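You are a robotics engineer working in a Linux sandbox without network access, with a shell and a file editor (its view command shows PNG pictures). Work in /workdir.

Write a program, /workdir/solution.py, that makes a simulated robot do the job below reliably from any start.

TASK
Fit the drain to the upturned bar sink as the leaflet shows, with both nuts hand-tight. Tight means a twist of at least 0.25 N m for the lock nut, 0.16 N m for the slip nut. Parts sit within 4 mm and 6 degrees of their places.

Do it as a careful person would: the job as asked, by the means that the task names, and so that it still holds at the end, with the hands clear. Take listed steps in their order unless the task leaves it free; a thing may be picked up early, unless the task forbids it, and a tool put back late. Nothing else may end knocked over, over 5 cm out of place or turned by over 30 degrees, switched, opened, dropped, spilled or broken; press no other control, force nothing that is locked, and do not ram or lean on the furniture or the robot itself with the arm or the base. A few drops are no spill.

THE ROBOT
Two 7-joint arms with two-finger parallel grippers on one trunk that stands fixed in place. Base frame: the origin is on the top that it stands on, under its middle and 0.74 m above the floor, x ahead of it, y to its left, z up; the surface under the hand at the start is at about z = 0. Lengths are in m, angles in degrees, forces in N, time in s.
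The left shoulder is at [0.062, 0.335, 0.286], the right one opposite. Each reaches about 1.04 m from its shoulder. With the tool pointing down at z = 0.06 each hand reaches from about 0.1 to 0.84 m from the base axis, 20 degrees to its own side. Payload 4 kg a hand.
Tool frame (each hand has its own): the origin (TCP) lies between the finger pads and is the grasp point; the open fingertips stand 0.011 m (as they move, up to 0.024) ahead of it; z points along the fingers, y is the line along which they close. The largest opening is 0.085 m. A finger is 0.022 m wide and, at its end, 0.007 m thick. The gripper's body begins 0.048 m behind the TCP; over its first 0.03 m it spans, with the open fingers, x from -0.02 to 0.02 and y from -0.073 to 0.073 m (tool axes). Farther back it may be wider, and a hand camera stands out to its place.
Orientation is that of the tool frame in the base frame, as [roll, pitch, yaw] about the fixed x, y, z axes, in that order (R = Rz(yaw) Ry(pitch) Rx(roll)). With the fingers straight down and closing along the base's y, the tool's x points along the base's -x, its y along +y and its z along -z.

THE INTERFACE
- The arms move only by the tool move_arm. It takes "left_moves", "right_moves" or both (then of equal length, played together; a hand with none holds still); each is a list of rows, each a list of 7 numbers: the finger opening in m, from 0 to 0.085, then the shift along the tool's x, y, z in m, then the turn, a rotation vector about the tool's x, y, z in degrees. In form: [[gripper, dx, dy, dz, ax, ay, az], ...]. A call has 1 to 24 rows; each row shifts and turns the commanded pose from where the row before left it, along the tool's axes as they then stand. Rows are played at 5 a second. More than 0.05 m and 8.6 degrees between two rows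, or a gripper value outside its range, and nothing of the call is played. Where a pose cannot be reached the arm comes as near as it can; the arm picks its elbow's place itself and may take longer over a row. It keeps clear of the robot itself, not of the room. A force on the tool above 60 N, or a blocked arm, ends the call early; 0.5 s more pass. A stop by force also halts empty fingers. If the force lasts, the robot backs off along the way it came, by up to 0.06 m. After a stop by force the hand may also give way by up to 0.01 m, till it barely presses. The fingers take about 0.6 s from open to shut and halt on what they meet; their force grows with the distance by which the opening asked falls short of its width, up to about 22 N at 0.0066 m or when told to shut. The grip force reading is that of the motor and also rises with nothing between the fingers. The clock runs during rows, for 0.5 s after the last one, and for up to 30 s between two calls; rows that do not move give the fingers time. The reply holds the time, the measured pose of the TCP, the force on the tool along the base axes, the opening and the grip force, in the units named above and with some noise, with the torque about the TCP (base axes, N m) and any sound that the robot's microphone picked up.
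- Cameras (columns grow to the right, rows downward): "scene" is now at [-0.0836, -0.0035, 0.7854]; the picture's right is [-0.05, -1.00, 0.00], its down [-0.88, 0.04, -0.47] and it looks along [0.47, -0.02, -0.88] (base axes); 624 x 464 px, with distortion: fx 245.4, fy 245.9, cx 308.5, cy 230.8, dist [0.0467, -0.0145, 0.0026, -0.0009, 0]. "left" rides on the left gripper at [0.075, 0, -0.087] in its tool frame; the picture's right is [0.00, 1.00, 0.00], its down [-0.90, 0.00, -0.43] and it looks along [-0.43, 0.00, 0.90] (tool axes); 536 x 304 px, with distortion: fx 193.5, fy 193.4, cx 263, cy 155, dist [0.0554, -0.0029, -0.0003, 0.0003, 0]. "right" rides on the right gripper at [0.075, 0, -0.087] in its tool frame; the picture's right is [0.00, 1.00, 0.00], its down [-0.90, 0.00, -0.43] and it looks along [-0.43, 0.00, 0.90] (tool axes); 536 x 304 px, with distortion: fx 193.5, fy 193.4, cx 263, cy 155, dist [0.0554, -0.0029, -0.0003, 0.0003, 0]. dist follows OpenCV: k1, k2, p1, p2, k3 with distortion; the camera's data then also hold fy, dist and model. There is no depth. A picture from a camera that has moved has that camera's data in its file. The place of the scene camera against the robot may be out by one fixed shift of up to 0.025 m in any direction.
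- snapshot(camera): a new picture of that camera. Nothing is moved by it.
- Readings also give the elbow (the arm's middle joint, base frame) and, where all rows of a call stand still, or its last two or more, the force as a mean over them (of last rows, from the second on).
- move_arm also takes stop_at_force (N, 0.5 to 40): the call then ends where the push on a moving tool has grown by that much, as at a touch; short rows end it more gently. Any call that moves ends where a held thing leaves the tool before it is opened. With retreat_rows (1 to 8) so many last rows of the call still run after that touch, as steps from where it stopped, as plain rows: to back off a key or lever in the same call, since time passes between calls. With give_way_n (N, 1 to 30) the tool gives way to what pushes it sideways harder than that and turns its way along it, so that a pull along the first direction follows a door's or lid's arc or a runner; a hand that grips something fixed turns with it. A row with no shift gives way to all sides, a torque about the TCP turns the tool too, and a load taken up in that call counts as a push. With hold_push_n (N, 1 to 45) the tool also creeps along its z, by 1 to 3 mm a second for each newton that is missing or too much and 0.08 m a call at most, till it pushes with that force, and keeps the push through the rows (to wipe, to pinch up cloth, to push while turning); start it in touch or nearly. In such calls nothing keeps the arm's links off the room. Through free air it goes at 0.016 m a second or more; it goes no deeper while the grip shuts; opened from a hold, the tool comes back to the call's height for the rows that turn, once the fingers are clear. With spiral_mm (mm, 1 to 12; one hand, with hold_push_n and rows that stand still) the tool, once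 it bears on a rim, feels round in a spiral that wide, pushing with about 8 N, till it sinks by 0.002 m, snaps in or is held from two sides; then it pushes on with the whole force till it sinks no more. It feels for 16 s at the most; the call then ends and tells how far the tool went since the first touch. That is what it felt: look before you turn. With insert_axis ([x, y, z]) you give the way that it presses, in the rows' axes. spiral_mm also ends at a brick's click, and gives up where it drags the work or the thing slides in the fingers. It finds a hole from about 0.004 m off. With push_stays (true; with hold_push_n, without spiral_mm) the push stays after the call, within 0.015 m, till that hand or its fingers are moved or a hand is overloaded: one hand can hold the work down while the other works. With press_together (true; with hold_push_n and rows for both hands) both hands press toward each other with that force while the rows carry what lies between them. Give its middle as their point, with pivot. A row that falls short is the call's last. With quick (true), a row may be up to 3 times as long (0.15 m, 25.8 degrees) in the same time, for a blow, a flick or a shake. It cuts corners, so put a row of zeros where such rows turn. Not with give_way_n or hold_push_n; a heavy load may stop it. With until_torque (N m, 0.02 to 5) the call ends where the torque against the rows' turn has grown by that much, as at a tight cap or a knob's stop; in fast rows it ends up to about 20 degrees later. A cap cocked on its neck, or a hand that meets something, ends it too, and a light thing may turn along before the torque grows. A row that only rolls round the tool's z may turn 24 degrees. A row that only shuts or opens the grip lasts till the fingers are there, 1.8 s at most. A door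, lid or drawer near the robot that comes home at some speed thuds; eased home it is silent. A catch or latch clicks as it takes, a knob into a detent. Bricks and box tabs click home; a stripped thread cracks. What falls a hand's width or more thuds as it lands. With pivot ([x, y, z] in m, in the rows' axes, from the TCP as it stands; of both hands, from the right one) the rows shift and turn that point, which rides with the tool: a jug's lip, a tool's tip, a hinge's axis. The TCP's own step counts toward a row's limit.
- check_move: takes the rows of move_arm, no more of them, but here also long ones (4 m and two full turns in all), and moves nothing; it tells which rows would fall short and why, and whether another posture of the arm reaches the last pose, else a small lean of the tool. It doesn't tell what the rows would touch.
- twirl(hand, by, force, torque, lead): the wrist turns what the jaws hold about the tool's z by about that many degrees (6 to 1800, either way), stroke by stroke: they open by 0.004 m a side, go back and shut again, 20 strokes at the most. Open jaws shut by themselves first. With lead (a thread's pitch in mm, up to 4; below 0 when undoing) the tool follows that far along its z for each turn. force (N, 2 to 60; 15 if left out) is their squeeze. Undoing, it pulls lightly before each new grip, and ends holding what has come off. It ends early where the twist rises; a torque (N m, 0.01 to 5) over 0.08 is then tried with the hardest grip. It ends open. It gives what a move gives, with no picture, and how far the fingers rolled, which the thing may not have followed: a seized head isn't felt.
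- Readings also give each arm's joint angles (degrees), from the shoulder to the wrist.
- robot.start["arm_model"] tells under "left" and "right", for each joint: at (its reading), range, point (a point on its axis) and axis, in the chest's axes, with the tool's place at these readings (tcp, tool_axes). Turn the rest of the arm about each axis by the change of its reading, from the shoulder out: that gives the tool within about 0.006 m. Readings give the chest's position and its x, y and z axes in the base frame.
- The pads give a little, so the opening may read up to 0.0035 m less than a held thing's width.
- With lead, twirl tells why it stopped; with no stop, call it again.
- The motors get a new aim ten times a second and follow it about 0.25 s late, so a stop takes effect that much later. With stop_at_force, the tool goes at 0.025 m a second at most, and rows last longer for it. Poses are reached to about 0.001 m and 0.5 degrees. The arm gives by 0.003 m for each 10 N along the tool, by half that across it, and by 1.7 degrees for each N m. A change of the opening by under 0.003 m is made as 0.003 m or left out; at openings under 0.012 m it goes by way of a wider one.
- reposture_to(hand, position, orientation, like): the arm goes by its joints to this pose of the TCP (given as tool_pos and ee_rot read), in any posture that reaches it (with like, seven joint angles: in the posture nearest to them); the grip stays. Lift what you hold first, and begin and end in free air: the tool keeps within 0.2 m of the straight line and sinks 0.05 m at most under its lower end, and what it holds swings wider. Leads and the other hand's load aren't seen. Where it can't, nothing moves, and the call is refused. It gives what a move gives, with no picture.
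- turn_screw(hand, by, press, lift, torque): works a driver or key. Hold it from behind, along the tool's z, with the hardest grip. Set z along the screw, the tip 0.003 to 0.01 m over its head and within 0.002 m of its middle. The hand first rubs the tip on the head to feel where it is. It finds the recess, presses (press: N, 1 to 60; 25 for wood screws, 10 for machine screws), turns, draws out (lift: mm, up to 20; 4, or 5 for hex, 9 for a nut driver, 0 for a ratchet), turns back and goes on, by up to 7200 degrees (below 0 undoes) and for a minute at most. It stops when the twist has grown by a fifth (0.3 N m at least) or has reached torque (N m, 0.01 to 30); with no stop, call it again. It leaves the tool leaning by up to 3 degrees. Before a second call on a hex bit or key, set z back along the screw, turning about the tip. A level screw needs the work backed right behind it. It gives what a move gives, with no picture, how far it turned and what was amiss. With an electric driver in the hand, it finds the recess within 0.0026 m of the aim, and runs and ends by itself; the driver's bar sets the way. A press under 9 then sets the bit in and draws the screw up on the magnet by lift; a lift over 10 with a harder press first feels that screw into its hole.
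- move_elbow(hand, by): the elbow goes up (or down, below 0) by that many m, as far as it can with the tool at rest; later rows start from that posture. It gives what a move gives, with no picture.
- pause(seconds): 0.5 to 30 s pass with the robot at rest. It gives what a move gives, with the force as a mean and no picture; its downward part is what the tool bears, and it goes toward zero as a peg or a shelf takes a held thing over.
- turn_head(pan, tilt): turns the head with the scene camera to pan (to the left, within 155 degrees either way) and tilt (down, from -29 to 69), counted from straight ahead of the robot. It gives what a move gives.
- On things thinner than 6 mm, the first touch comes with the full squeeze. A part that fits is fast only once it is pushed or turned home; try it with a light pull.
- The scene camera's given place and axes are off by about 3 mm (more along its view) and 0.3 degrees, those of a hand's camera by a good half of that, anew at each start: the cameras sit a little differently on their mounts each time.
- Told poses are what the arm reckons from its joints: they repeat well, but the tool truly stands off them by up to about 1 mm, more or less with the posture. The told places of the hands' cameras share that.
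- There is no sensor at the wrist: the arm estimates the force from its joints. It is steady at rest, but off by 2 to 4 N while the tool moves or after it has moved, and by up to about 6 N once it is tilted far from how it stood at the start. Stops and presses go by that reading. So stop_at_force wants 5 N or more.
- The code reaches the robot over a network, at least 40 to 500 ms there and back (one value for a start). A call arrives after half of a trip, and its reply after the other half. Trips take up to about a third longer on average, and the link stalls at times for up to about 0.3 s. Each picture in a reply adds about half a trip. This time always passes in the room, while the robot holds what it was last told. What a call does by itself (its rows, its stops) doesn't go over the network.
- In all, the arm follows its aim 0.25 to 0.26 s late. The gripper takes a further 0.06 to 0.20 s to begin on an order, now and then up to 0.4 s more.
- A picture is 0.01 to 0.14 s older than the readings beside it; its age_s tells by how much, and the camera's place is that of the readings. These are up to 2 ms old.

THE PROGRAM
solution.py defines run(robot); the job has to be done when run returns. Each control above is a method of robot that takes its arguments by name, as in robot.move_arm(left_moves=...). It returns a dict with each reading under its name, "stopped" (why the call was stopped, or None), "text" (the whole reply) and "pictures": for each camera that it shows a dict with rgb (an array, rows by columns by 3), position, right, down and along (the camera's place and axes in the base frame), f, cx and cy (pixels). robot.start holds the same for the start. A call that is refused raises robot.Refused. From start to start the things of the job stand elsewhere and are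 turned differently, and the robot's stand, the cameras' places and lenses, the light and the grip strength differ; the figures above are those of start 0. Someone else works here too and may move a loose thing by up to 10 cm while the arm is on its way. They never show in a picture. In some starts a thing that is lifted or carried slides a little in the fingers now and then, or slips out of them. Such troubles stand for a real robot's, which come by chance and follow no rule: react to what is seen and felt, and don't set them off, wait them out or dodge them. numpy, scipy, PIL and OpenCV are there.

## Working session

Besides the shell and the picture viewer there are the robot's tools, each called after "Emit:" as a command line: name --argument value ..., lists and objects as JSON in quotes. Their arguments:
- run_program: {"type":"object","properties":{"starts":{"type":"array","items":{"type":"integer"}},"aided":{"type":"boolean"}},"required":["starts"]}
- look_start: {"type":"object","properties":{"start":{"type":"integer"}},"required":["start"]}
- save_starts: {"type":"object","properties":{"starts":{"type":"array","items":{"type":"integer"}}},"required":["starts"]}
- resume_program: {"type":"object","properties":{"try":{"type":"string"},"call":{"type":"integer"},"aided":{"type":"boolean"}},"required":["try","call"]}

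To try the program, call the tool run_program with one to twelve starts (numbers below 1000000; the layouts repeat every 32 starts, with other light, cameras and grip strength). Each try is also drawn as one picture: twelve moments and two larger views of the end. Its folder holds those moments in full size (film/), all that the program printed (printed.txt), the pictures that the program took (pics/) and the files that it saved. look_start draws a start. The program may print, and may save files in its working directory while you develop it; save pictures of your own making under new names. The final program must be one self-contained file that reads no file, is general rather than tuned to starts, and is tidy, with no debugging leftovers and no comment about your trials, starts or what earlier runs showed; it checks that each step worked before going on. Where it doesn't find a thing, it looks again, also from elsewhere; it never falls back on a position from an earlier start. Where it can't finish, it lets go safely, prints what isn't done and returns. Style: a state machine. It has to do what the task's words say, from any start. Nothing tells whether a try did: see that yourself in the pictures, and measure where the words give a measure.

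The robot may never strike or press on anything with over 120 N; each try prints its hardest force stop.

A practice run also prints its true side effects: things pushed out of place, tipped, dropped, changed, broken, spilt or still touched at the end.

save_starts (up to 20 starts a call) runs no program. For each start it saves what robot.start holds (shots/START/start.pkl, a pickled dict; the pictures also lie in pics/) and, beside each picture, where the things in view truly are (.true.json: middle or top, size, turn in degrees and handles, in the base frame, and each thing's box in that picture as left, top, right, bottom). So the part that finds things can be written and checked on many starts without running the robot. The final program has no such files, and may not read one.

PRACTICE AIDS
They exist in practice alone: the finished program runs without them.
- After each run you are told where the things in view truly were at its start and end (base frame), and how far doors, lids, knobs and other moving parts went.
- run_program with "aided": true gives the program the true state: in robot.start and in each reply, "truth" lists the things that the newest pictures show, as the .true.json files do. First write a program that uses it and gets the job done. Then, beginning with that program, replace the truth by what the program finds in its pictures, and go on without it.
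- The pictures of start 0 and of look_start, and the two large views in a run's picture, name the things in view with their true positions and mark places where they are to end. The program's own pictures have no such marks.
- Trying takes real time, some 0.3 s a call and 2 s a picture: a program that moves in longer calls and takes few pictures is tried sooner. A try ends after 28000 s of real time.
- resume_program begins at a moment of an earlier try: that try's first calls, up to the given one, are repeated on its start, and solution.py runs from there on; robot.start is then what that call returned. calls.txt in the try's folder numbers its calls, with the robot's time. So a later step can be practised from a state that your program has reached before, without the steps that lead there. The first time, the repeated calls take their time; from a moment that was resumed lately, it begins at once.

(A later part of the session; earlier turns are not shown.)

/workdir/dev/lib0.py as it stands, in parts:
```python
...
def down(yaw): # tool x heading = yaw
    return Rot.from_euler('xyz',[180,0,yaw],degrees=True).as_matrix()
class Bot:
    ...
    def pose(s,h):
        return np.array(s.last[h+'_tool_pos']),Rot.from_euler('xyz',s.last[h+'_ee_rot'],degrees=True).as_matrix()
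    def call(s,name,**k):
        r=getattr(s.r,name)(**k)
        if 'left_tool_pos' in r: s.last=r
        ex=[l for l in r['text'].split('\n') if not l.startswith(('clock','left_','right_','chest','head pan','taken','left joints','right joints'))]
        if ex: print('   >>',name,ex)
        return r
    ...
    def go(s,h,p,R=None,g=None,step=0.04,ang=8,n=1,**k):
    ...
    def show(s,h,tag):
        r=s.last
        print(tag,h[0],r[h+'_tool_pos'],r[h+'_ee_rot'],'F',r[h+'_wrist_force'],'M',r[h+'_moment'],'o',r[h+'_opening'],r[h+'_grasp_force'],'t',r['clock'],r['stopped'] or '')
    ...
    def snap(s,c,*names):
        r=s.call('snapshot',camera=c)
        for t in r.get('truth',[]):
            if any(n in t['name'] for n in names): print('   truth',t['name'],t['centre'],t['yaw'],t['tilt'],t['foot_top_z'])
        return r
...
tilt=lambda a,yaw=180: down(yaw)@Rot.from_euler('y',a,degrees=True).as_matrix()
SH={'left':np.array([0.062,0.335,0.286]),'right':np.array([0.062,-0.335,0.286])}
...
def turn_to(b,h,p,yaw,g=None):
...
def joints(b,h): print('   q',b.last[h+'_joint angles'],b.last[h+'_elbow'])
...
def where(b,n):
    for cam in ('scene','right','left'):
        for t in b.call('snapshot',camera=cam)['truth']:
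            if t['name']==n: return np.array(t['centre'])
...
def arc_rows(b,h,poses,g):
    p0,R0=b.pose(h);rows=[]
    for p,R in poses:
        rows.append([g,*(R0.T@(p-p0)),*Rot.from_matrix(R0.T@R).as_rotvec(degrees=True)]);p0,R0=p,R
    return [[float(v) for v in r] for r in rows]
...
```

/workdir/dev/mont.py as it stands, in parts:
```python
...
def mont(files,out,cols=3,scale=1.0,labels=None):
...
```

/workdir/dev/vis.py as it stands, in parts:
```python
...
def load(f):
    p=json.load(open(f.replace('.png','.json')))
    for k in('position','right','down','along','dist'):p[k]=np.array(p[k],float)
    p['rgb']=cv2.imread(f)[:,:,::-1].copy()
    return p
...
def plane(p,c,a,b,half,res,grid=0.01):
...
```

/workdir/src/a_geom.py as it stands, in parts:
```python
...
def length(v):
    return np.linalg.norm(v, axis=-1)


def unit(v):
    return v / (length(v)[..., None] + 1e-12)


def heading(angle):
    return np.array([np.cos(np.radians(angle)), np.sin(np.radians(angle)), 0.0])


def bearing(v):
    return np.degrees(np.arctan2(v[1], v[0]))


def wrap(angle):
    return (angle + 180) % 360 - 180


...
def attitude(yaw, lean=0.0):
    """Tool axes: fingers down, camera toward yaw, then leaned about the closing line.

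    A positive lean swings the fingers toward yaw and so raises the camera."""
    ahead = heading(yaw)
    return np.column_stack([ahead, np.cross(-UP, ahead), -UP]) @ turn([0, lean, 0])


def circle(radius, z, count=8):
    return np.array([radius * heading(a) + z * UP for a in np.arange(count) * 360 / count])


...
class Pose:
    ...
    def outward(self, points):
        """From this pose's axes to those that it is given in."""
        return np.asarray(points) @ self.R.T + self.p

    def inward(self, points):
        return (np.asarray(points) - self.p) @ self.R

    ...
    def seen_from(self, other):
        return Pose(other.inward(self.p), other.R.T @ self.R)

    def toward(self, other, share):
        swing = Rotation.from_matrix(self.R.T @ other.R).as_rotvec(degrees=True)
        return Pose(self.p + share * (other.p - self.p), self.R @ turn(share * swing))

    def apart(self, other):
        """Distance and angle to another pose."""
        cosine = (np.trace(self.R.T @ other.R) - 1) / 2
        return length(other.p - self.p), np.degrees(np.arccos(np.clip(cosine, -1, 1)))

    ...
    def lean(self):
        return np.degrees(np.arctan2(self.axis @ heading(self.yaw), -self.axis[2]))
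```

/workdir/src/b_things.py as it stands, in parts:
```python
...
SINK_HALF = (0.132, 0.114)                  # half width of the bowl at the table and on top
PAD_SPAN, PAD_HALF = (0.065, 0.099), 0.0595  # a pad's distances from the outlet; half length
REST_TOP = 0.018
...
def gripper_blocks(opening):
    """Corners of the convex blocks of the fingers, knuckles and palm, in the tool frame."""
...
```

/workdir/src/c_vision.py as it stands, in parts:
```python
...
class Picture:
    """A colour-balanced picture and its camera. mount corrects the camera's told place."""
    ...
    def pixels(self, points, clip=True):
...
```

```bash
cd /workdir; sed -i 's/PAD_SPAN, PAD_HALF = (0.065, 0.099), 0.0595/PAD_SPAN, PAD_HALF = (0.065, 0.099), 0.060 /' src/b_things.py; cat dev/lib0.py > solution.py; cat >> solution.py <<'E'
def run(robot):
    b=Bot(robot);h='left'
    joints(b,h)
    # drift of the commanded pose
    for k in range(3):
        b.call('move_arm',left_moves=[[0.085,0,0.04,0,0,0,0]]*3);b.call('move_arm',left_moves=[[0.085,0,-0.04,0,0,0,0]]*3);b.show(h,'back')
    for k in range(3):
        b.call('move_arm',left_moves=[[0.085,0,0,0,0,0,0]]);b.show(h,'still')
    for k in range(4):
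        b.call('move_arm',left_moves=[[0.085,0.0005,0,0,0,0,0]]);b.show(h,'half mm')
    p,R=b.pose(h)
    turn_to(b,h,np.array([0.33,0.2,0.36]),-27);joints(b,h)
    b.call('move_elbow',hand=h,by=0.3);b.show(h,'elbow');joints(b,h)
    h='right';joints(b,h)
    turn_to(b,h,np.array([0.33,-0.335,0.36]),0);joints(b,h)
    b.call('move_elbow',hand=h,by=0.3);b.show(h,'elbow');joints(b,h)
    def arcto(a0,a1,r,z,rel0=0,rel1=0,lean=0):
        n=int(max(abs(a1-a0),abs(a1+rel1-a0-rel0))/6)+1
        P=[(np.array([SH[h][0]+r*np.cos(np.radians(a)),SH[h][1]+r*np.sin(np.radians(a)),z]),tilt(lean,a+e)) for a,e in zip(np.linspace(a0,a1,n+1)[1:],np.linspace(rel0,rel1,n+1)[1:])]
        b.call('move_arm',**{h+'_moves':arc_rows(b,h,P,0.085)});b.show(h,'arc');joints(b,h)
    arcto(0,60,0.268,0.36);arcto(60,60,0.268,0.36,0,100);arcto(60,0,0.268,0.36,100,100);arcto(0,0,0.268,0.36,100,0);arcto(0,0,0.268,0.36,0,-100);arcto(0,0,0.268,0.36,-100,0)
    b.go(h,[0.36,-0.335,0.15],down(0));joints(b,h)
    b.go(h,[0.36,-0.335,0.15],down(90));joints(b,h)
    b.go(h,[0.36,-0.335,0.15],tilt(-20,90));joints(b,h)
    b.go(h,[0.36,-0.335,0.36],down(0));joints(b,h)
    b.call('move_elbow',hand=h,by=0.3);b.show(h,'elbow');joints(b,h)
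    # trunk from the side
    b.go(h,[0.2,-0.25,0.4],tilt(0,40));b.go(h,[0.03,-0.22,0.42],tilt(45,90));b.snap(h);joints(b,h)
    b.go(h,[0.03,-0.2,0.55],tilt(90,90));b.snap(h);joints(b,h)
E
```

```text
(no output)
```

Emit:
run_program --starts '[0]' --aided true

```text
start 0: the program ran to its end; ended at 72 s after 35 calls; force stops 0; side effects: none; picture: runs/019_start0/film.png
truly, at the start (base frame, m): rubber gasket middle [0.282, 0.372, 0.02], turned -98.0 degrees; friction ring middle [0.262, 0.237, 0.019], turned -98.0 degrees; lock shell middle [0.301, -0.322, 0.021], turned -14.0 degrees; tailpiece washer middle [0.188, -0.421, 0.006], turned -9.0 degrees; flanged tailpiece middle [0.102, -0.212, 0.038], turned -66.0 degrees; lock nut middle [0.64, -0.148, 0.005], turned 97.0 degrees; slip nut middle [0.559, -0.33, 0.008], turned 98.0 degrees; bar sink middle [0.36, -0.03, 0.097], turned -90.0 degrees; drain leaflet middle [0.484, 0.365, 0.133], turned -87.0 degrees
truly, at the end (base frame, m): rubber gasket middle [0.282, 0.372, 0.02], turned -98.0 degrees; friction ring middle [0.262, 0.237, 0.019], turned -98.0 degrees; lock shell middle [0.301, -0.322, 0.021], turned -14.0 degrees; tailpiece washer middle [0.188, -0.421, 0.006], turned -9.0 degrees; flanged tailpiece middle [0.102, -0.212, 0.038], turned -66.0 degrees; lock nut middle [0.64, -0.148, 0.005], turned 97.0 degrees; slip nut middle [0.559, -0.33, 0.008], turned 98.0 degrees; bar sink middle [0.36, -0.03, 0.097], turned -90.0 degrees; drain leaflet middle [0.484, 0.365, 0.133], turned -87.0 degrees; seal rest middle [0.272, 0.304, 0.009], turned -98.0 degrees

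   q [67.9, -7.0, 7.9, 103.1, 0.9, 83.5, 100.1] [0.046, -0.379, 0.7041]
arc r [0.3296, -0.3359, 0.3602] [-179.7, -0.2, 99.8] F [-0.1, 2.3, 0.3] M [-0.25, 0.04, -0.03] o 0.0851 0.0 t 40.6 
   q [43.2, -8.7, 38.1, 103.0, 5.3, 84.3, 93.8] [0.021, -0.3761, 0.7019]
arc r [0.3304, -0.3342, 0.36] [179.9, 0.0, 0.3] F [-2.2, -0.6, -0.4] M [0.16, -0.36, -0.13] o 0.0851 0.0 t 44.6 
   q [28.5, -7.2, 25.6, 102.8, 3.2, 83.7, -3.1] [0.019, -0.3591, 0.704]
arc r [0.3297, -0.3352, 0.3599] [-179.7, -0.1, -100.3] F [-0.5, -0.2, 0.8] M [0.11, -0.17, 0.04] o 0.0851 0.1 t 48.7 
   q [16.5, -6.7, 15.3, 102.8, 2.0, 83.4, -101.7] [0.016, -0.349, 0.7041]
arc r [0.3302, -0.3349, 0.36] [179.8, 0.4, 0.2] F [-1.1, -1.3, 1.2] M [0.32, -0.25, -0.08] o 0.0851 0.1 t 52.8 
   q [28.7, -6.9, 26.0, 102.6, 3.2, 84.1, -3.0] [0.0209, -0.3581, 0.7038]
go [ 0.36  -0.335  0.15 ] r [0.3606, -0.3348, 0.1502] [-179.8, 0.0, 0.1] F [-1.7, -0.1, 0.4] M [0.06, -0.36, -0.06] o 0.0851 0.1 t 54.7 
   q [23.8, 13.5, 30.1, 126.8, -10.4, 42.0, 13.4] [0.1552, -0.2951, 0.6939]
go [ 0.36  -0.335  0.15 ] r [0.3605, -0.3345, 0.1503] [179.7, -0.2, 90.1] F [-0.7, -0.1, 0.5] M [0.08, -0.28, -0.12] o 0.0851 0.1 t 58.0 
   q [7.2, 12.5, 10.0, 126.5, -3.6, 40.9, 95.4] [0.152, -0.324, 0.696]
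go [ 0.36  -0.335  0.15 ] r [0.3596, -0.3348, 0.1502] [-179.9, 20.1, 89.9] F [-1.0, -0.2, 0.2] M [0.08, -0.32, 0.01] o 0.0851 0.0 t 59.3 
   q [38.1, 17.6, 24.4, 125.5, 17.4, 45.1, 62.4] [0.1659, -0.2551, 0.686]
go [ 0.36  -0.335  0.36 ] r [0.3598, -0.3355, 0.36] [179.9, 0.0, -0.3] F [-1.6, 0.4, -1.1] M [-0.02, -0.47, -0.18] o 0.0851 0.0 t 62.5 
   q [33.4, -3.1, 32.9, 99.3, 1.7, 83.2, -1.0] [0.048, -0.3459, 0.7059]
   >> move_elbow ['right hand out of reach, approached as far as the arm can: row 1']
elbow r [0.3596, -0.3352, 0.3596] [179.9, 0.0, -0.2] F [-1.7, 0.3, -0.8] M [-0.04, -0.48, -0.16] o 0.0851 0.1 t 63.5 
   q [33.4, -3.1, 32.9, 99.4, 1.7, 83.2, -1.0] [0.0469, -0.3459, 0.7061]
go [ 0.2  -0.25  0.4 ] r [0.2011, -0.2493, 0.4005] [-179.9, -0.1, 40.1] F [-1.3, -0.9, -0.2] M [0.21, -0.39, -0.16] o 0.0851 0.1 t 66.2 
go [ 0.03 -0.22  0.42] r [0.0305, -0.2207, 0.4194] [180.0, -45.1, 89.9] F [1.5, -0.2, -0.1] M [0.31, 0.06, 0.04] o 0.0851 0.1 t 68.7 
   q [69.3, -64.2, 2.6, 121.8, -13.7, 80.1, 19.8] [-0.0689, -0.6859, 0.4701]
go [ 0.03 -0.2   0.55] r [0.0281, -0.1988, 0.55] [-170.3, -89.7, 80.3] F [4.1, 0.5, -2.6] M [0.8, -0.34, 0.43] o 0.0851 0.0 t 71.6 
   q [72.2, -81.9, 6.1, 130.8, -25.9, 46.4, 24.9] [-0.0621, -0.728, 0.3459]
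```

```bash
cd /workdir; cat runs/019_start0/printed.txt | sed 's/ F .* t / t /' | cut -c1-150; ls runs/019_start0/pics/*.png
```

```text
   q [27.2, 28.1, -19.3, 60.0, 9.0, 93.1, 136.2] [0.237, 0.2449, 0.6579]
back l [0.4593, 0.024, 0.3677] [-179.9, 0.0, 180.0] t 3.3 
back l [0.4592, 0.0236, 0.3669] [-179.9, 0.0, 180.0] t 7.4 
back l [0.4593, 0.023, 0.3673] [180.0, 0.0, 180.0] t 10.9 
still l [0.4593, 0.0231, 0.3671] [-179.9, 0.0, 180.0] t 11.8 
still l [0.4593, 0.0231, 0.3672] [-179.9, 0.0, 180.0] t 12.7 
still l [0.4593, 0.0231, 0.3672] [-179.9, 0.0, 180.0] t 13.6 
half mm l [0.4593, 0.0231, 0.3672] [-179.9, 0.0, 180.0] t 14.5 
half mm l [0.4582, 0.0229, 0.3668] [-179.9, 0.0, 180.0] t 15.3 
half mm l [0.4583, 0.0229, 0.3668] [-179.9, 0.0, 180.0] t 16.3 
half mm l [0.4572, 0.0233, 0.367] [-179.9, 0.0, 180.0] t 17.1 
go [0.3936 0.1117 0.3635] l [0.3932, 0.1112, 0.364] [-179.6, -0.1, -103.6] t 19.9 
go [0.33 0.2  0.36] l [0.3309, 0.2004, 0.3607] [179.9, 0.4, -26.9] t 22.6 
   q [24.9, -1.3, -0.4, 98.0, -0.1, 83.8, 1.6] [0.053, 0.339, 0.7059]
   >> move_elbow ['left hand out of reach, approached as far as the arm can: row 1']
elbow l [0.3311, 0.2002, 0.3606] [179.9, 0.5, -27.1] t 23.5 
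   q [24.9, -1.2, -0.4, 97.9, -0.1, 83.9, 1.8] [0.0542, 0.339, 0.707]
   q [71.5, -12.0, 37.4, 90.9, 7.4, 98.6, 146.3] [0.0401, -0.412, 0.6978]
go [ 0.3124 -0.2846  0.3983] r [0.3122, -0.2847, 0.3977] [-179.8, 0.0, 90.1] t 26.6 
go [ 0.33  -0.335  0.36 ] r [0.3297, -0.3346, 0.3611] [180.0, -0.2, -0.3] t 29.7 
   q [33.1, -7.9, 29.3, 103.0, 3.9, 83.7, -4.7] [0.0169, -0.365, 0.7029]
   >> move_elbow ['right hand out of reach, approached as far as the arm can: row 1']
elbow r [0.3301, -0.3345, 0.3612] [180.0, -0.2, -0.1] t 30.7 
   q [33.1, -7.9, 29.4, 102.9, 3.9, 83.8, -4.5] [0.018, -0.3648, 0.7031]
arc r [0.1958, -0.1025, 0.3595] [179.9, 0.0, 59.8] t 33.6 
   q [56.9, -6.4, -1.8, 102.8, -0.1, 83.7, 1.1] [0.0389, -0.3719, 0.704]
arc r [0.1966, -0.1032, 0.3601] [179.8, 0.0, 160.2] t 37.7 
   q [67.9, -7.0, 7.9, 103.1, 0.9, 83.5, 100.1] [0.046, -0.379, 0.7041]
arc r [0.3296, -0.3359, 0.3602] [-179.7, -0.2, 99.8] t 40.6 
   q [43.2, -8.7, 38.1, 103.0, 5.3, 84.3, 93.8] [0.021, -0.3761, 0.7019]
arc r [0.3304, -0.3342, 0.36] [179.9, 0.0, 0.3] t 44.6 
   q [28.5, -7.2, 25.6, 102.8, 3.2, 83.7, -3.1] [0.019, -0.3591, 0.704]
arc r [0.3297, -0.3352, 0.3599] [-179.7, -0.1, -100.3] t 48.7 
   q [16.5, -6.7, 15.3, 102.8, 2.0, 83.4, -101.7] [0.016, -0.349, 0.7041]
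arc r [0.3302, -0.3349, 0.36] [179.8, 0.4, 0.2] t 52.8 
   q [28.7, -6.9, 26.0, 102.6, 3.2, 84.1, -3.0] [0.0209, -0.3581, 0.7038]
go [ 0.36  -0.335  0.15 ] r [0.3606, -0.3348, 0.1502] [-179.8, 0.0, 0.1] t 54.7 
   q [23.8, 13.5, 30.1, 126.8, -10.4, 42.0, 13.4] [0.1552, -0.2951, 0.6939]
go [ 0.36  -0.335  0.15 ] r [0.3605, -0.3345, 0.1503] [179.7, -0.2, 90.1] t 58.0 
   q [7.2, 12.5, 10.0, 126.5, -3.6, 40.9, 95.4] [0.152, -0.324, 0.696]
go [ 0.36  -0.335  0.15 ] r [0.3596, -0.3348, 0.1502] [-179.9, 20.1, 89.9] t 59.3 
   q [38.1, 17.6, 24.4, 125.5, 17.4, 45.1, 62.4] [0.1659, -0.2551, 0.686]
go [ 0.36  -0.335  0.36 ] r [0.3598, -0.3355, 0.36] [179.9, 0.0, -0.3] t 62.5 
   q [33.4, -3.1, 32.9, 99.3, 1.7, 83.2, -1.0] [0.048, -0.3459, 0.7059]
   >> move_elbow ['right hand out of reach, approached as far as the arm can: row 1']
elbow r [0.3596, -0.3352, 0.3596] [179.9, 0.0, -0.2] t 63.5 
   q [33.4, -3.1, 32.9, 99.4, 1.7, 83.2, -1.0] [0.0469, -0.3459, 0.7061]
go [ 0.2  -0.25  0.4 ] r [0.2011, -0.2493, 0.4005] [-179.9, -0.1, 40.1] t 66.2 
go [ 0.03 -0.22  0.42] r [0.0305, -0.2207, 0.4194] [180.0, -45.1, 89.9] t 68.7 
   q [69.3, -64.2, 2.6, 121.8, -13.7, 80.1, 19.8] [-0.0689, -0.6859, 0.4701]
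go [ 0.03 -0.2   0.55] r [0.0281, -0.1988, 0.55] [-170.3, -89.7, 80.3] t 71.6 
   q [72.2, -81.9, 6.1, 130.8, -25.9, 46.4, 24.9] [-0.0621, -0.728, 0.3459]
runs/019_start0/pics/000_left.png
runs/019_start0/pics/000_right.png
runs/019_start0/pics/000_scene.png
runs/019_start0/pics/044_right.png
runs/019_start0/pics/046_right.png
```

```bash
cd /workdir; cat > dev/t.py <<'E'
import sys;sys.path.insert(0,'dev')
from vis import *;from mont import mont
ims=[plane(load('runs/019_start0/pics/%s_right.png'%n),[0,0,z],[1,0,0],[0,0,-1],0.3,0.0012,0.05) for n,z in(('044',0.25),('046',0.65))]
mont(ims+['runs/019_start0/pics/044_right.png'],'dev/m.png',3,1,['z.25','z.65','raw'])
E
python3 dev/t.py
```

```text
(no output)
```

View /workdir/dev/m.png

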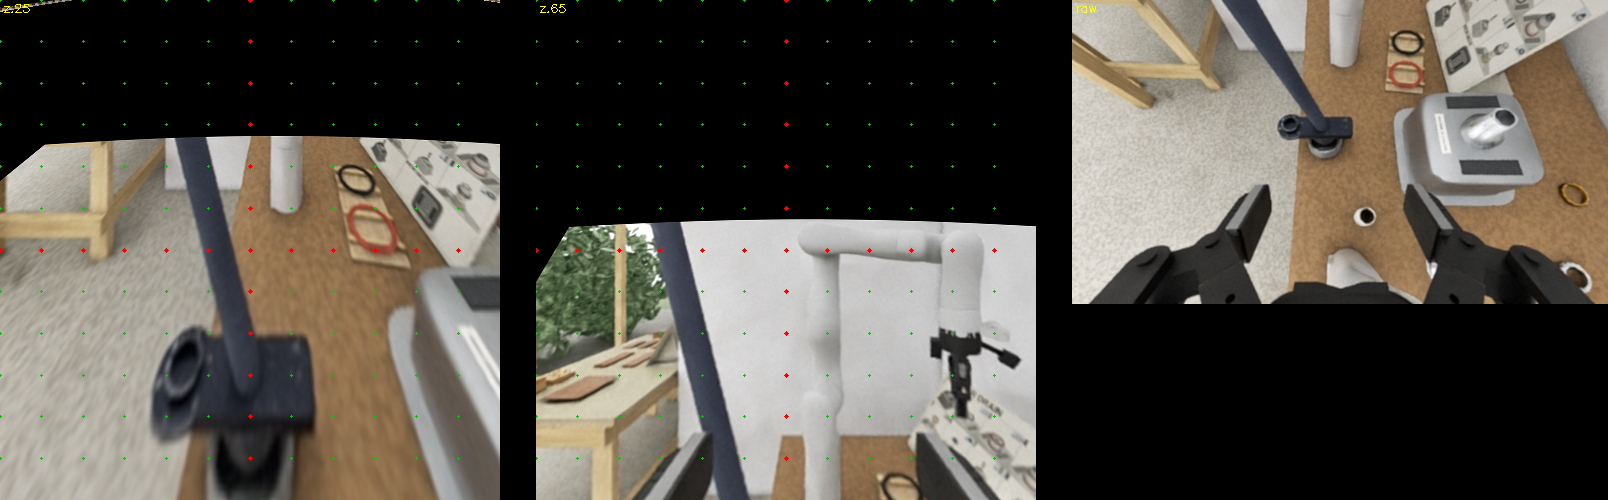

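```bash
cd /workdir; cat > src/d_room.py <<'E'
# ---------------------------------------------------------------------------- the room

def rod(start, end, radius):
    """A cylinder, as foot, axis, length and radius, that covers both ends."""
    axis = unit(end - start)
    return start - radius * axis, axis, length(end - start) + 2 * radius, radius


def cylinders(part, pose):
    """Cylinders that together cover a part."""
    found = []
    for (r0, z0, _), (r1, z1, _) in zip(part.profile, part.profile[1:]):
        pieces = 0 if z1 <= z0 else 1 if r0 == r1 else 3
        for k in range(pieces):
            radius = max(r0 + (r1 - r0) * k / pieces, part.width / 2)
            found.append((pose.outward((z0 + (z1 - z0) * k / pieces) * UP), pose.axis,
                          (z1 - z0) / pieces, radius))
    return found


def cylinder_gap(points, foot, axis, extent, radius):
    offset = points - foot
    along = offset @ axis
    aside = np.sqrt(np.maximum(np.sum(offset * offset, axis=-1) - along ** 2, 0))
    return np.hypot(np.maximum(aside - radius, 0), np.maximum(np.maximum(-along, along - extent), 0))


def excess(value, scale):
    return (np.maximum(value, 0) / scale) ** 2


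class Room:
    """What is known to stand where, and where the pictures have shown free space."""
    CELL = 0.0125
    CORNER = np.array([-0.5, -1.0])
    LEVELS = np.array([0.0, 0.04, 0.09, 0.14, 0.20, 0.30])
    SINKAGE = 0.004     # fingertips may come this much nearer to what a part lies on

    def __init__(self, shoulders, pan):
        self.shoulders, self.pan = shoulders, pan
        self.sink = None
        self.fitted = {}        # part on the outlet: height of its foot
        self.loose = {}         # other part: its pose
        self.cells = np.pad(np.dstack(np.mgrid[:128, :160]) * self.CELL + self.CORNER,
                            ((0, 0), (0, 0), (0, 1)))
        self.free = np.zeros((len(self.LEVELS) - 1, 128, 160), bool)
        self.bounds = self.leeway = None

    def on_outlet(self, z):
        return Pose(np.array([*self.sink.p[:2], z]), np.eye(3))

    def stack(self, without=None):
        return [(part, self.on_outlet(z)) for part, z in {OUTLET: SINK_TOP, **self.fitted}.items()
                if part is not without]

    def stack_top(self):
        return max(pose.p[2] + part.height for part, pose in self.stack())

    def beside_sink(self, points):
        """How far points lie outside the bowl's wall; negative within it."""
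        half = np.interp(points[..., 2], (0, SINK_TOP), SINK_HALF)[..., None]
        over = np.abs(self.sink.inward(points)[..., :2]) - half + 0.04
        return length(np.maximum(over, 0)) - 0.04

    def trunk(self):
        ahead = heading(self.pan)
        return [(np.zeros(3), UP, 0.09, 0.052),
                rod(0.045 * ahead + 0.1 * UP, -0.085 * ahead + 0.1 * UP, 0.028),
                rod(0.1 * UP, -0.17 * ahead + 0.78 * UP, 0.024)]

    def gaps(self, points, without=None, extra=()):
        """The distances of points from the sink and from each other solid thing."""
        solids = [self.trunk(), [c for item in self.stack(without) for c in cylinders(*item)]]
        solids += [[(shoulder * [1, 1, 0], UP, 0.34, 0.048)] for shoulder in self.shoulders]
        solids += [cylinders(part, pose) for part, pose in self.loose.items() if part is not without]
        solids += [list(extra)] if extra else []
        above = points[..., 2] - SINK_TOP + self.SINKAGE
        return np.array([np.hypot(np.maximum(self.beside_sink(points), 0), np.maximum(above, 0))]
                        + [np.min([cylinder_gap(points, *c) for c in solid], axis=0)
                           for solid in solids])

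    def note(self, picture):
        """Whatever lies between a camera and bare table is free, and so is the air above it."""
        bare = cv2.morphologyEx((picture.table & (picture.cover == 0)).astype(np.uint8),
                                cv2.MORPH_OPEN, np.ones((5, 5), np.uint8))
        for level, z in enumerate(self.LEVELS[:-1]):
            self.free[level:] |= picture.at(bare, picture.pixels(self.cells + z * UP)) > 0
        patches = ndimage.label(ndimage.binary_opening(self.free[0], np.ones((3, 3))))[0]
        areas = np.bincount(patches.ravel()) * (np.arange(patches.max() + 1) > 0)
        table = self.cells[areas[patches] > 0.2 * areas.max()]
        around = [shoulder + circle(0.15, 0) for shoulder in self.shoulders]
        self.bounds = ConvexHull(np.vstack([table] + around)[:, :2]).equations
        known = self.beside_sink(self.cells) < 0.035
        for place, radius in ([(s, 0.07) for s in self.shoulders] + [(np.zeros(3), 0.12)]
                              + [(pose.p, part.radius + 0.025) for part, pose in self.loose.items()]):
            known |= length((self.cells - place)[..., :2]) < radius
        known |= self.inside(self.cells) < 0
        self.leeway = np.array([ndimage.distance_transform_edt(free | known) * self.CELL
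                                for free in self.free])

    def inside(self, points):
        """How far points lie within the table's edge, beyond which there may be a wall."""
        return -np.max(points[..., :2] @ self.bounds[:, :2].T + self.bounds[:, 2], axis=-1)

    def doubt(self, points, radii):
        """A cost for each set of balls that comes near the table's edge or unknown things."""
        cell = np.clip(np.round((points[..., :2] - self.CORNER) / self.CELL).astype(int), 0,
                       np.array(self.free.shape[1:]) - 1)
        level = np.searchsorted(self.LEVELS[1:], points[..., 2] - radii)
        cost = excess(0.04 - np.min(self.inside(points) - radii, axis=-1), 0.02)
        for k, leeway in enumerate(self.leeway):
            gap = np.where(level == k, leeway[cell[..., 0], cell[..., 1]] - radii, 1.0)
            cost += excess(0.035 - np.maximum(gap.min(axis=-1), 0), 0.02)
        return cost


E
cat > src/e_arm.py <<'E'
# ---------------------------------------------------------------------------- the arms

UPPER_ARM, FOREARM, WRIST = 0.421, 0.314, 0.3095
# Balls that cover the hand behind its palm, with its camera: x, y, z and radius.
HAND_BALLS = np.array([(0.083, -0.01, -0.10, 0.026), (0.083, 0.01, -0.10, 0.026),
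                       (0.06, -0.025, -0.16, 0.03), (0.06, 0.025, -0.16, 0.03),
                       (-0.035, 0, -0.103, 0.028), (0, 0, -0.11, 0.04), (0, 0, -0.16, 0.045),
                       (0, 0, -0.21, 0.045), (0, 0, -0.26, 0.045), (0, 0, -0.31, 0.05)])
SNUG, ROOMY = 0.003, 0.018      # least gap to other things at a grasp, and on the way


class Setback(Exception):
    """A step did not work; the job has to look how things stand and try again."""


class Link:
    """The robot's controls and its latest readings."""

    def __init__(self, robot):
        self.robot = robot
        self.readings = robot.start

    def call(self, control, **arguments):
        try:
            reply = getattr(self.robot, control)(**arguments)
        except self.robot.Refused as refusal:
            raise Setback(f"{control} was refused: {refusal}") from refusal
        if "left_tool_pos" in reply:
            self.readings = reply
        return reply


class Arm:
    def __init__(self, link, name):
        self.link, self.name = link, name
        start = link.readings
        self.shoulder = np.add(start["chest position"], start["arm_model"][name]["point"][1])
        self.shoulder[:2] = start["arm_model"][name]["point"][0][:2]
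        self.room = self.other = None
        self.aim = self.pose            # the commanded pose, which the rows build on
        self.jaws = WIDEST
        self.mount = np.zeros(6)
        self.calibrated = False
        self.load = self.held = None    # the part in the jaws, and its pose in the tool frame

    def reading(self, name):
        return self.link.readings[f"{self.name}_{name}"]

    @property
    def pose(self):
        axes = Rotation.from_euler("xyz", self.reading("ee_rot"), degrees=True).as_matrix()
        return Pose(np.array(self.reading("tool_pos"), float), axes)

    @property
    def opening(self):
        return self.reading("opening")

    def picture(self):
        data = self.link.call("snapshot", camera=self.name)["pictures"][self.name]
        return Picture(data, self.mount, self.pose, self.opening)

    def links(self):
        """Cylinders that cover this arm as it stands."""
        pose, elbow = self.pose, np.array(self.reading("elbow"))
        wrist = pose.p - WRIST * pose.axis
        return [rod(self.shoulder, elbow, 0.05), rod(elbow, wrist, 0.05),
                rod(wrist, pose.outward([0.03, 0, -0.06]), 0.075)]

    # ---- planning

    def burden(self, poses, margin, opening=None, without=None, alone=False):
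        """A cost for each tool pose: infinite out of reach or within margin of something."""
        p, R = np.array([pose.p for pose in poses]), np.array([pose.R for pose in poses])
        wrist = p - WRIST * R[:, :, 2]
        reach = wrist - self.shoulder
        span = length(reach)
        cosine = (UPPER_ARM ** 2 + span ** 2 - FOREARM ** 2) / (2 * UPPER_ARM * span)
        rise = (np.arcsin(reach[:, 2] / span) + np.arccos(np.clip(cosine, -1, 1)))[:, None]
        elbow = self.shoulder + UPPER_ARM * (np.cos(rise) * unit(reach * [1, 1, 0]) + np.sin(rise) * UP)
        bend = np.degrees(np.arccos(np.clip(np.sum(unit(wrist - elbow) * R[:, :, 2], axis=1), -1, 1)))
        twist = np.abs(wrap(bearing(R[:, :, 1].T) + 90 - bearing(reach.T)))

        corners = gripper_blocks(self.jaws_width() if opening is None else opening)
        if self.load:
            corners += [self.held.outward(circle(r, z)) for r, z, _ in self.load.profile[1::2]]
        balls = np.vstack([np.pad(np.vstack(corners), ((0, 0), (0, 1))), HAND_BALLS])
        points = np.concatenate([p[:, None] + np.einsum("nij,kj->nki", R, balls[:, :3]),
                                 np.stack([elbow, (elbow + wrist) / 2], axis=1)], axis=1)
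        radii = np.append(balls[:, 3], [0.05, 0.05])
        gaps = np.min(self.room.gaps(points, without, () if alone else self.other.links()) - radii, -1)
        over_table = np.min(points[..., 2] - radii, axis=1) + Room.SINKAGE

        cost = (excess(0.30 - span, 0.025) + excess(span - 0.65, 0.04) + excess(bend - 95, 12)
                + excess(twist - 80, 35) + excess(0.03 - gaps, 0.012).sum(axis=0)
                + self.room.doubt(points, radii))
        fits = ((span > 0.258) & (span < 0.718) & (bend < 113) & (twist < 165)
                & (np.abs(bearing(reach.T)) < 165) & (gaps.min(axis=0) > margin) & (over_table > margin))
        return np.where(fits, cost, np.inf)

    def jaws_width(self):
        return self.opening if self.load else self.jaws

    def polar(self, pose):
        """A pose as the wrist's bearing and distance from the shoulder, height, twist and lean."""
        reach = pose.p - WRIST * pose.axis - self.shoulder
        return np.array([bearing(reach), length(reach[:2]), pose.p[2],
                         wrap(pose.yaw - bearing(reach)), pose.lean])

    def from_polar(self, around, out, z, twist, lean):
        R = attitude(around + twist, lean)
        p = self.shoulder + out * heading(around) + WRIST * R[:, 2]
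        return Pose(np.array([p[0], p[1], z]), R)

    def sweep(self, first, last):
        """Poses between two polar poses."""
        count = 1 + int(np.max(np.abs(last - first) / (12, 0.05, 0.05, 20, 12)))
        return [self.from_polar(*step) for step in np.linspace(first, last, count + 1)[1:]]

    def routes(self, goal, without=None):
        """Ways to the goal, best first: up, round the shoulder, and down."""
        first, last = self.polar(self.aim), self.polar(goal)
        wound = self.reading("joint angles")[6] * (1 if self.name == "right" else -1)
        first[3] = wound + wrap(first[3] - wound)
        high = max(first[2], last[2], 0.37)
        found = []
        for start, end, out in itertools.product(
                {min(first[2] + rise, high) for rise in (0, 0.05, 0.11, 0.2, 1)},
                {min(last[2] + rise, high) for rise in (0, 0.08, 1)}, (None, 0.19, 0.3, 0.42)):
            if out and min(start, end) < high:
                continue
            stops = [np.array([*first[:2], start, *first[3:]]), np.array([*last[:2], end, *last[3:]])]
            if out:
                stops[1:1] = [np.array([stop[0], out, high, stop[3], 0]) for stop in stops]
            up = self.sweep(first, stops[0]) if start > first[2] else []
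            across = [pose for a, b in zip(stops, stops[1:]) for pose in self.sweep(a, b)]
            route = up + across + (self.sweep(stops[-1], last) if end > last[2] else [])
            cost = self.crossing_cost(route[:-1], goal, without)
            travel = sum(length(b.p - a.p) for a, b in zip([self.aim] + route, route))
            found.append((cost + 2 * travel, route[:-1] + [goal]))
        return [route for cost, route in sorted(found, key=lambda item: item[0]) if np.isfinite(cost)]

    def crossing_cost(self, poses, goal, without):
        """The cost of passing these poses; straight above the ends a snug gap will do."""
        if not poses:
            return 0.0
        at_ends = [min(length((pose.p - end.p)[:2]) + end.apart(pose)[1] / 200
                       for end in (self.aim, goal)) < 0.02 for pose in poses]
        cost = self.burden(poses, np.where(at_ends, -0.001, ROOMY), without=without, wound=True)
        return np.max(np.where(at_ends & np.isfinite(cost), 0, cost))

    # ---- moving

    def rows(self, poses):
        steps = [b.seen_from(a) for a, b in zip([self.aim] + poses, poses)]
        return [[float(v) for v in (self.jaws, *step.p,
                                    *Rotation.from_matrix(step.R).as_rotvec(degrees=True))]
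                for step in steps]

    def can_follow(self, poses):
        poses = poses[::-1][::-(-len(poses) // 24)][::-1]
        try:
            reply = self.link.call("check_move", **{f"{self.name}_moves": self.rows(poses)})
        except Setback:
            return False
        return "would fall short" not in reply["text"]

    def follow(self, poses, step=0.035, swing=8.0, **guards):
        """Play a path. Gives why it was stopped, if it was."""
        aims = []
        for a, b in zip([self.aim] + poses, poses):
            count = int(np.max(np.divide(a.apart(b), (step, swing)))) + 1
            aims += [a.toward(b, (k + 1) / count) for k in range(count)]
        for k in range(0, len(aims), 24):
            batch = aims[k:k + 24]
            reply = self.link.call("move_arm", **{f"{self.name}_moves": self.rows(batch)}, **guards)
            far, angle = self.pose.apart(batch[-1])
            self.aim = self.pose if reply["stopped"] or far > 0.002 or angle > 1.5 else batch[-1]
            self.check_hold(reply)
            if reply["stopped"] or far > 0.012 or angle > 6:
                return reply["stopped"] or "the arm fell short"
        return None

    def go(self, poses, **pace):
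        stopped = self.follow(poses, **pace)
        if stopped:
            raise Setback(f"the {self.name} arm was stopped: {stopped}")

    def settle(self, goal):
        """Go straight to a nearby pose and take out what is left of the error."""
        self.go([goal, goal], step=0.015, swing=5)
        far, angle = self.pose.apart(goal)
        if far > 0.0008 or angle > 0.8:
            self.aim = self.pose
            self.go([goal, goal])

    def route_to(self, goal, then=(), without=None):
        """A route that the arm can follow, and the poses after it; None if there is none."""
        return next((route for route in self.routes(goal, without)[:3]
                     if self.can_follow(route + list(then))), None)

    def travel(self, goals, without=None):
        """Go to the first of these poses that can be got to."""
        for goal in goals:
            route = self.route_to(goal, without=without)
            if route:
                self.go(route + [goal], step=0.03 if self.load else 0.045)
                return goal
        raise Setback(f"the {self.name} hand has no way to where it is needed")

    def set_jaws(self, opening):
        self.jaws = min(opening, WIDEST)
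        self.follow([self.aim])

    def grasp(self, part, pose, width):
        """Shut the jaws on a part that has this pose."""
        self.set_jaws(0.0)
        if abs(self.opening - width) > 0.3 * width + 0.001:
            raise Setback(f"the jaws did not close on the {part.name}")
        self.load, self.held = part, pose.seen_from(self.pose)
        self.gripped = self.opening

    def release(self, opening):
        self.load = self.held = None
        self.set_jaws(opening)

    def check_hold(self, reply):
        if self.load and ("left the tool" in (reply["stopped"] or "") or self.opening < 0.5 * self.gripped):
            part, self.load = self.load, None
            raise Setback(f"the {part.name} slipped out of the jaws")


E
grep -h "fall short\|in reach" runs/01*/printed.txt | cut -c1-400 | head -4
```

```text
   >> check_move ['right hand would fall short: row 23 (row 23: joint 5, 6 at its end (1 is at the shoulder); short by 0.002 m and 4.0 degrees; another posture of the arm reaches the last pose)']
   >> check_move ['right hand would fall short: row 13, 14, 15, 16, 17, 18, 19, 20, 21, 22, 23 (row 13: the arm would meet the other arm; short by 0.001 m and 5.0 degrees; another posture of the arm reaches the last pose)']
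```

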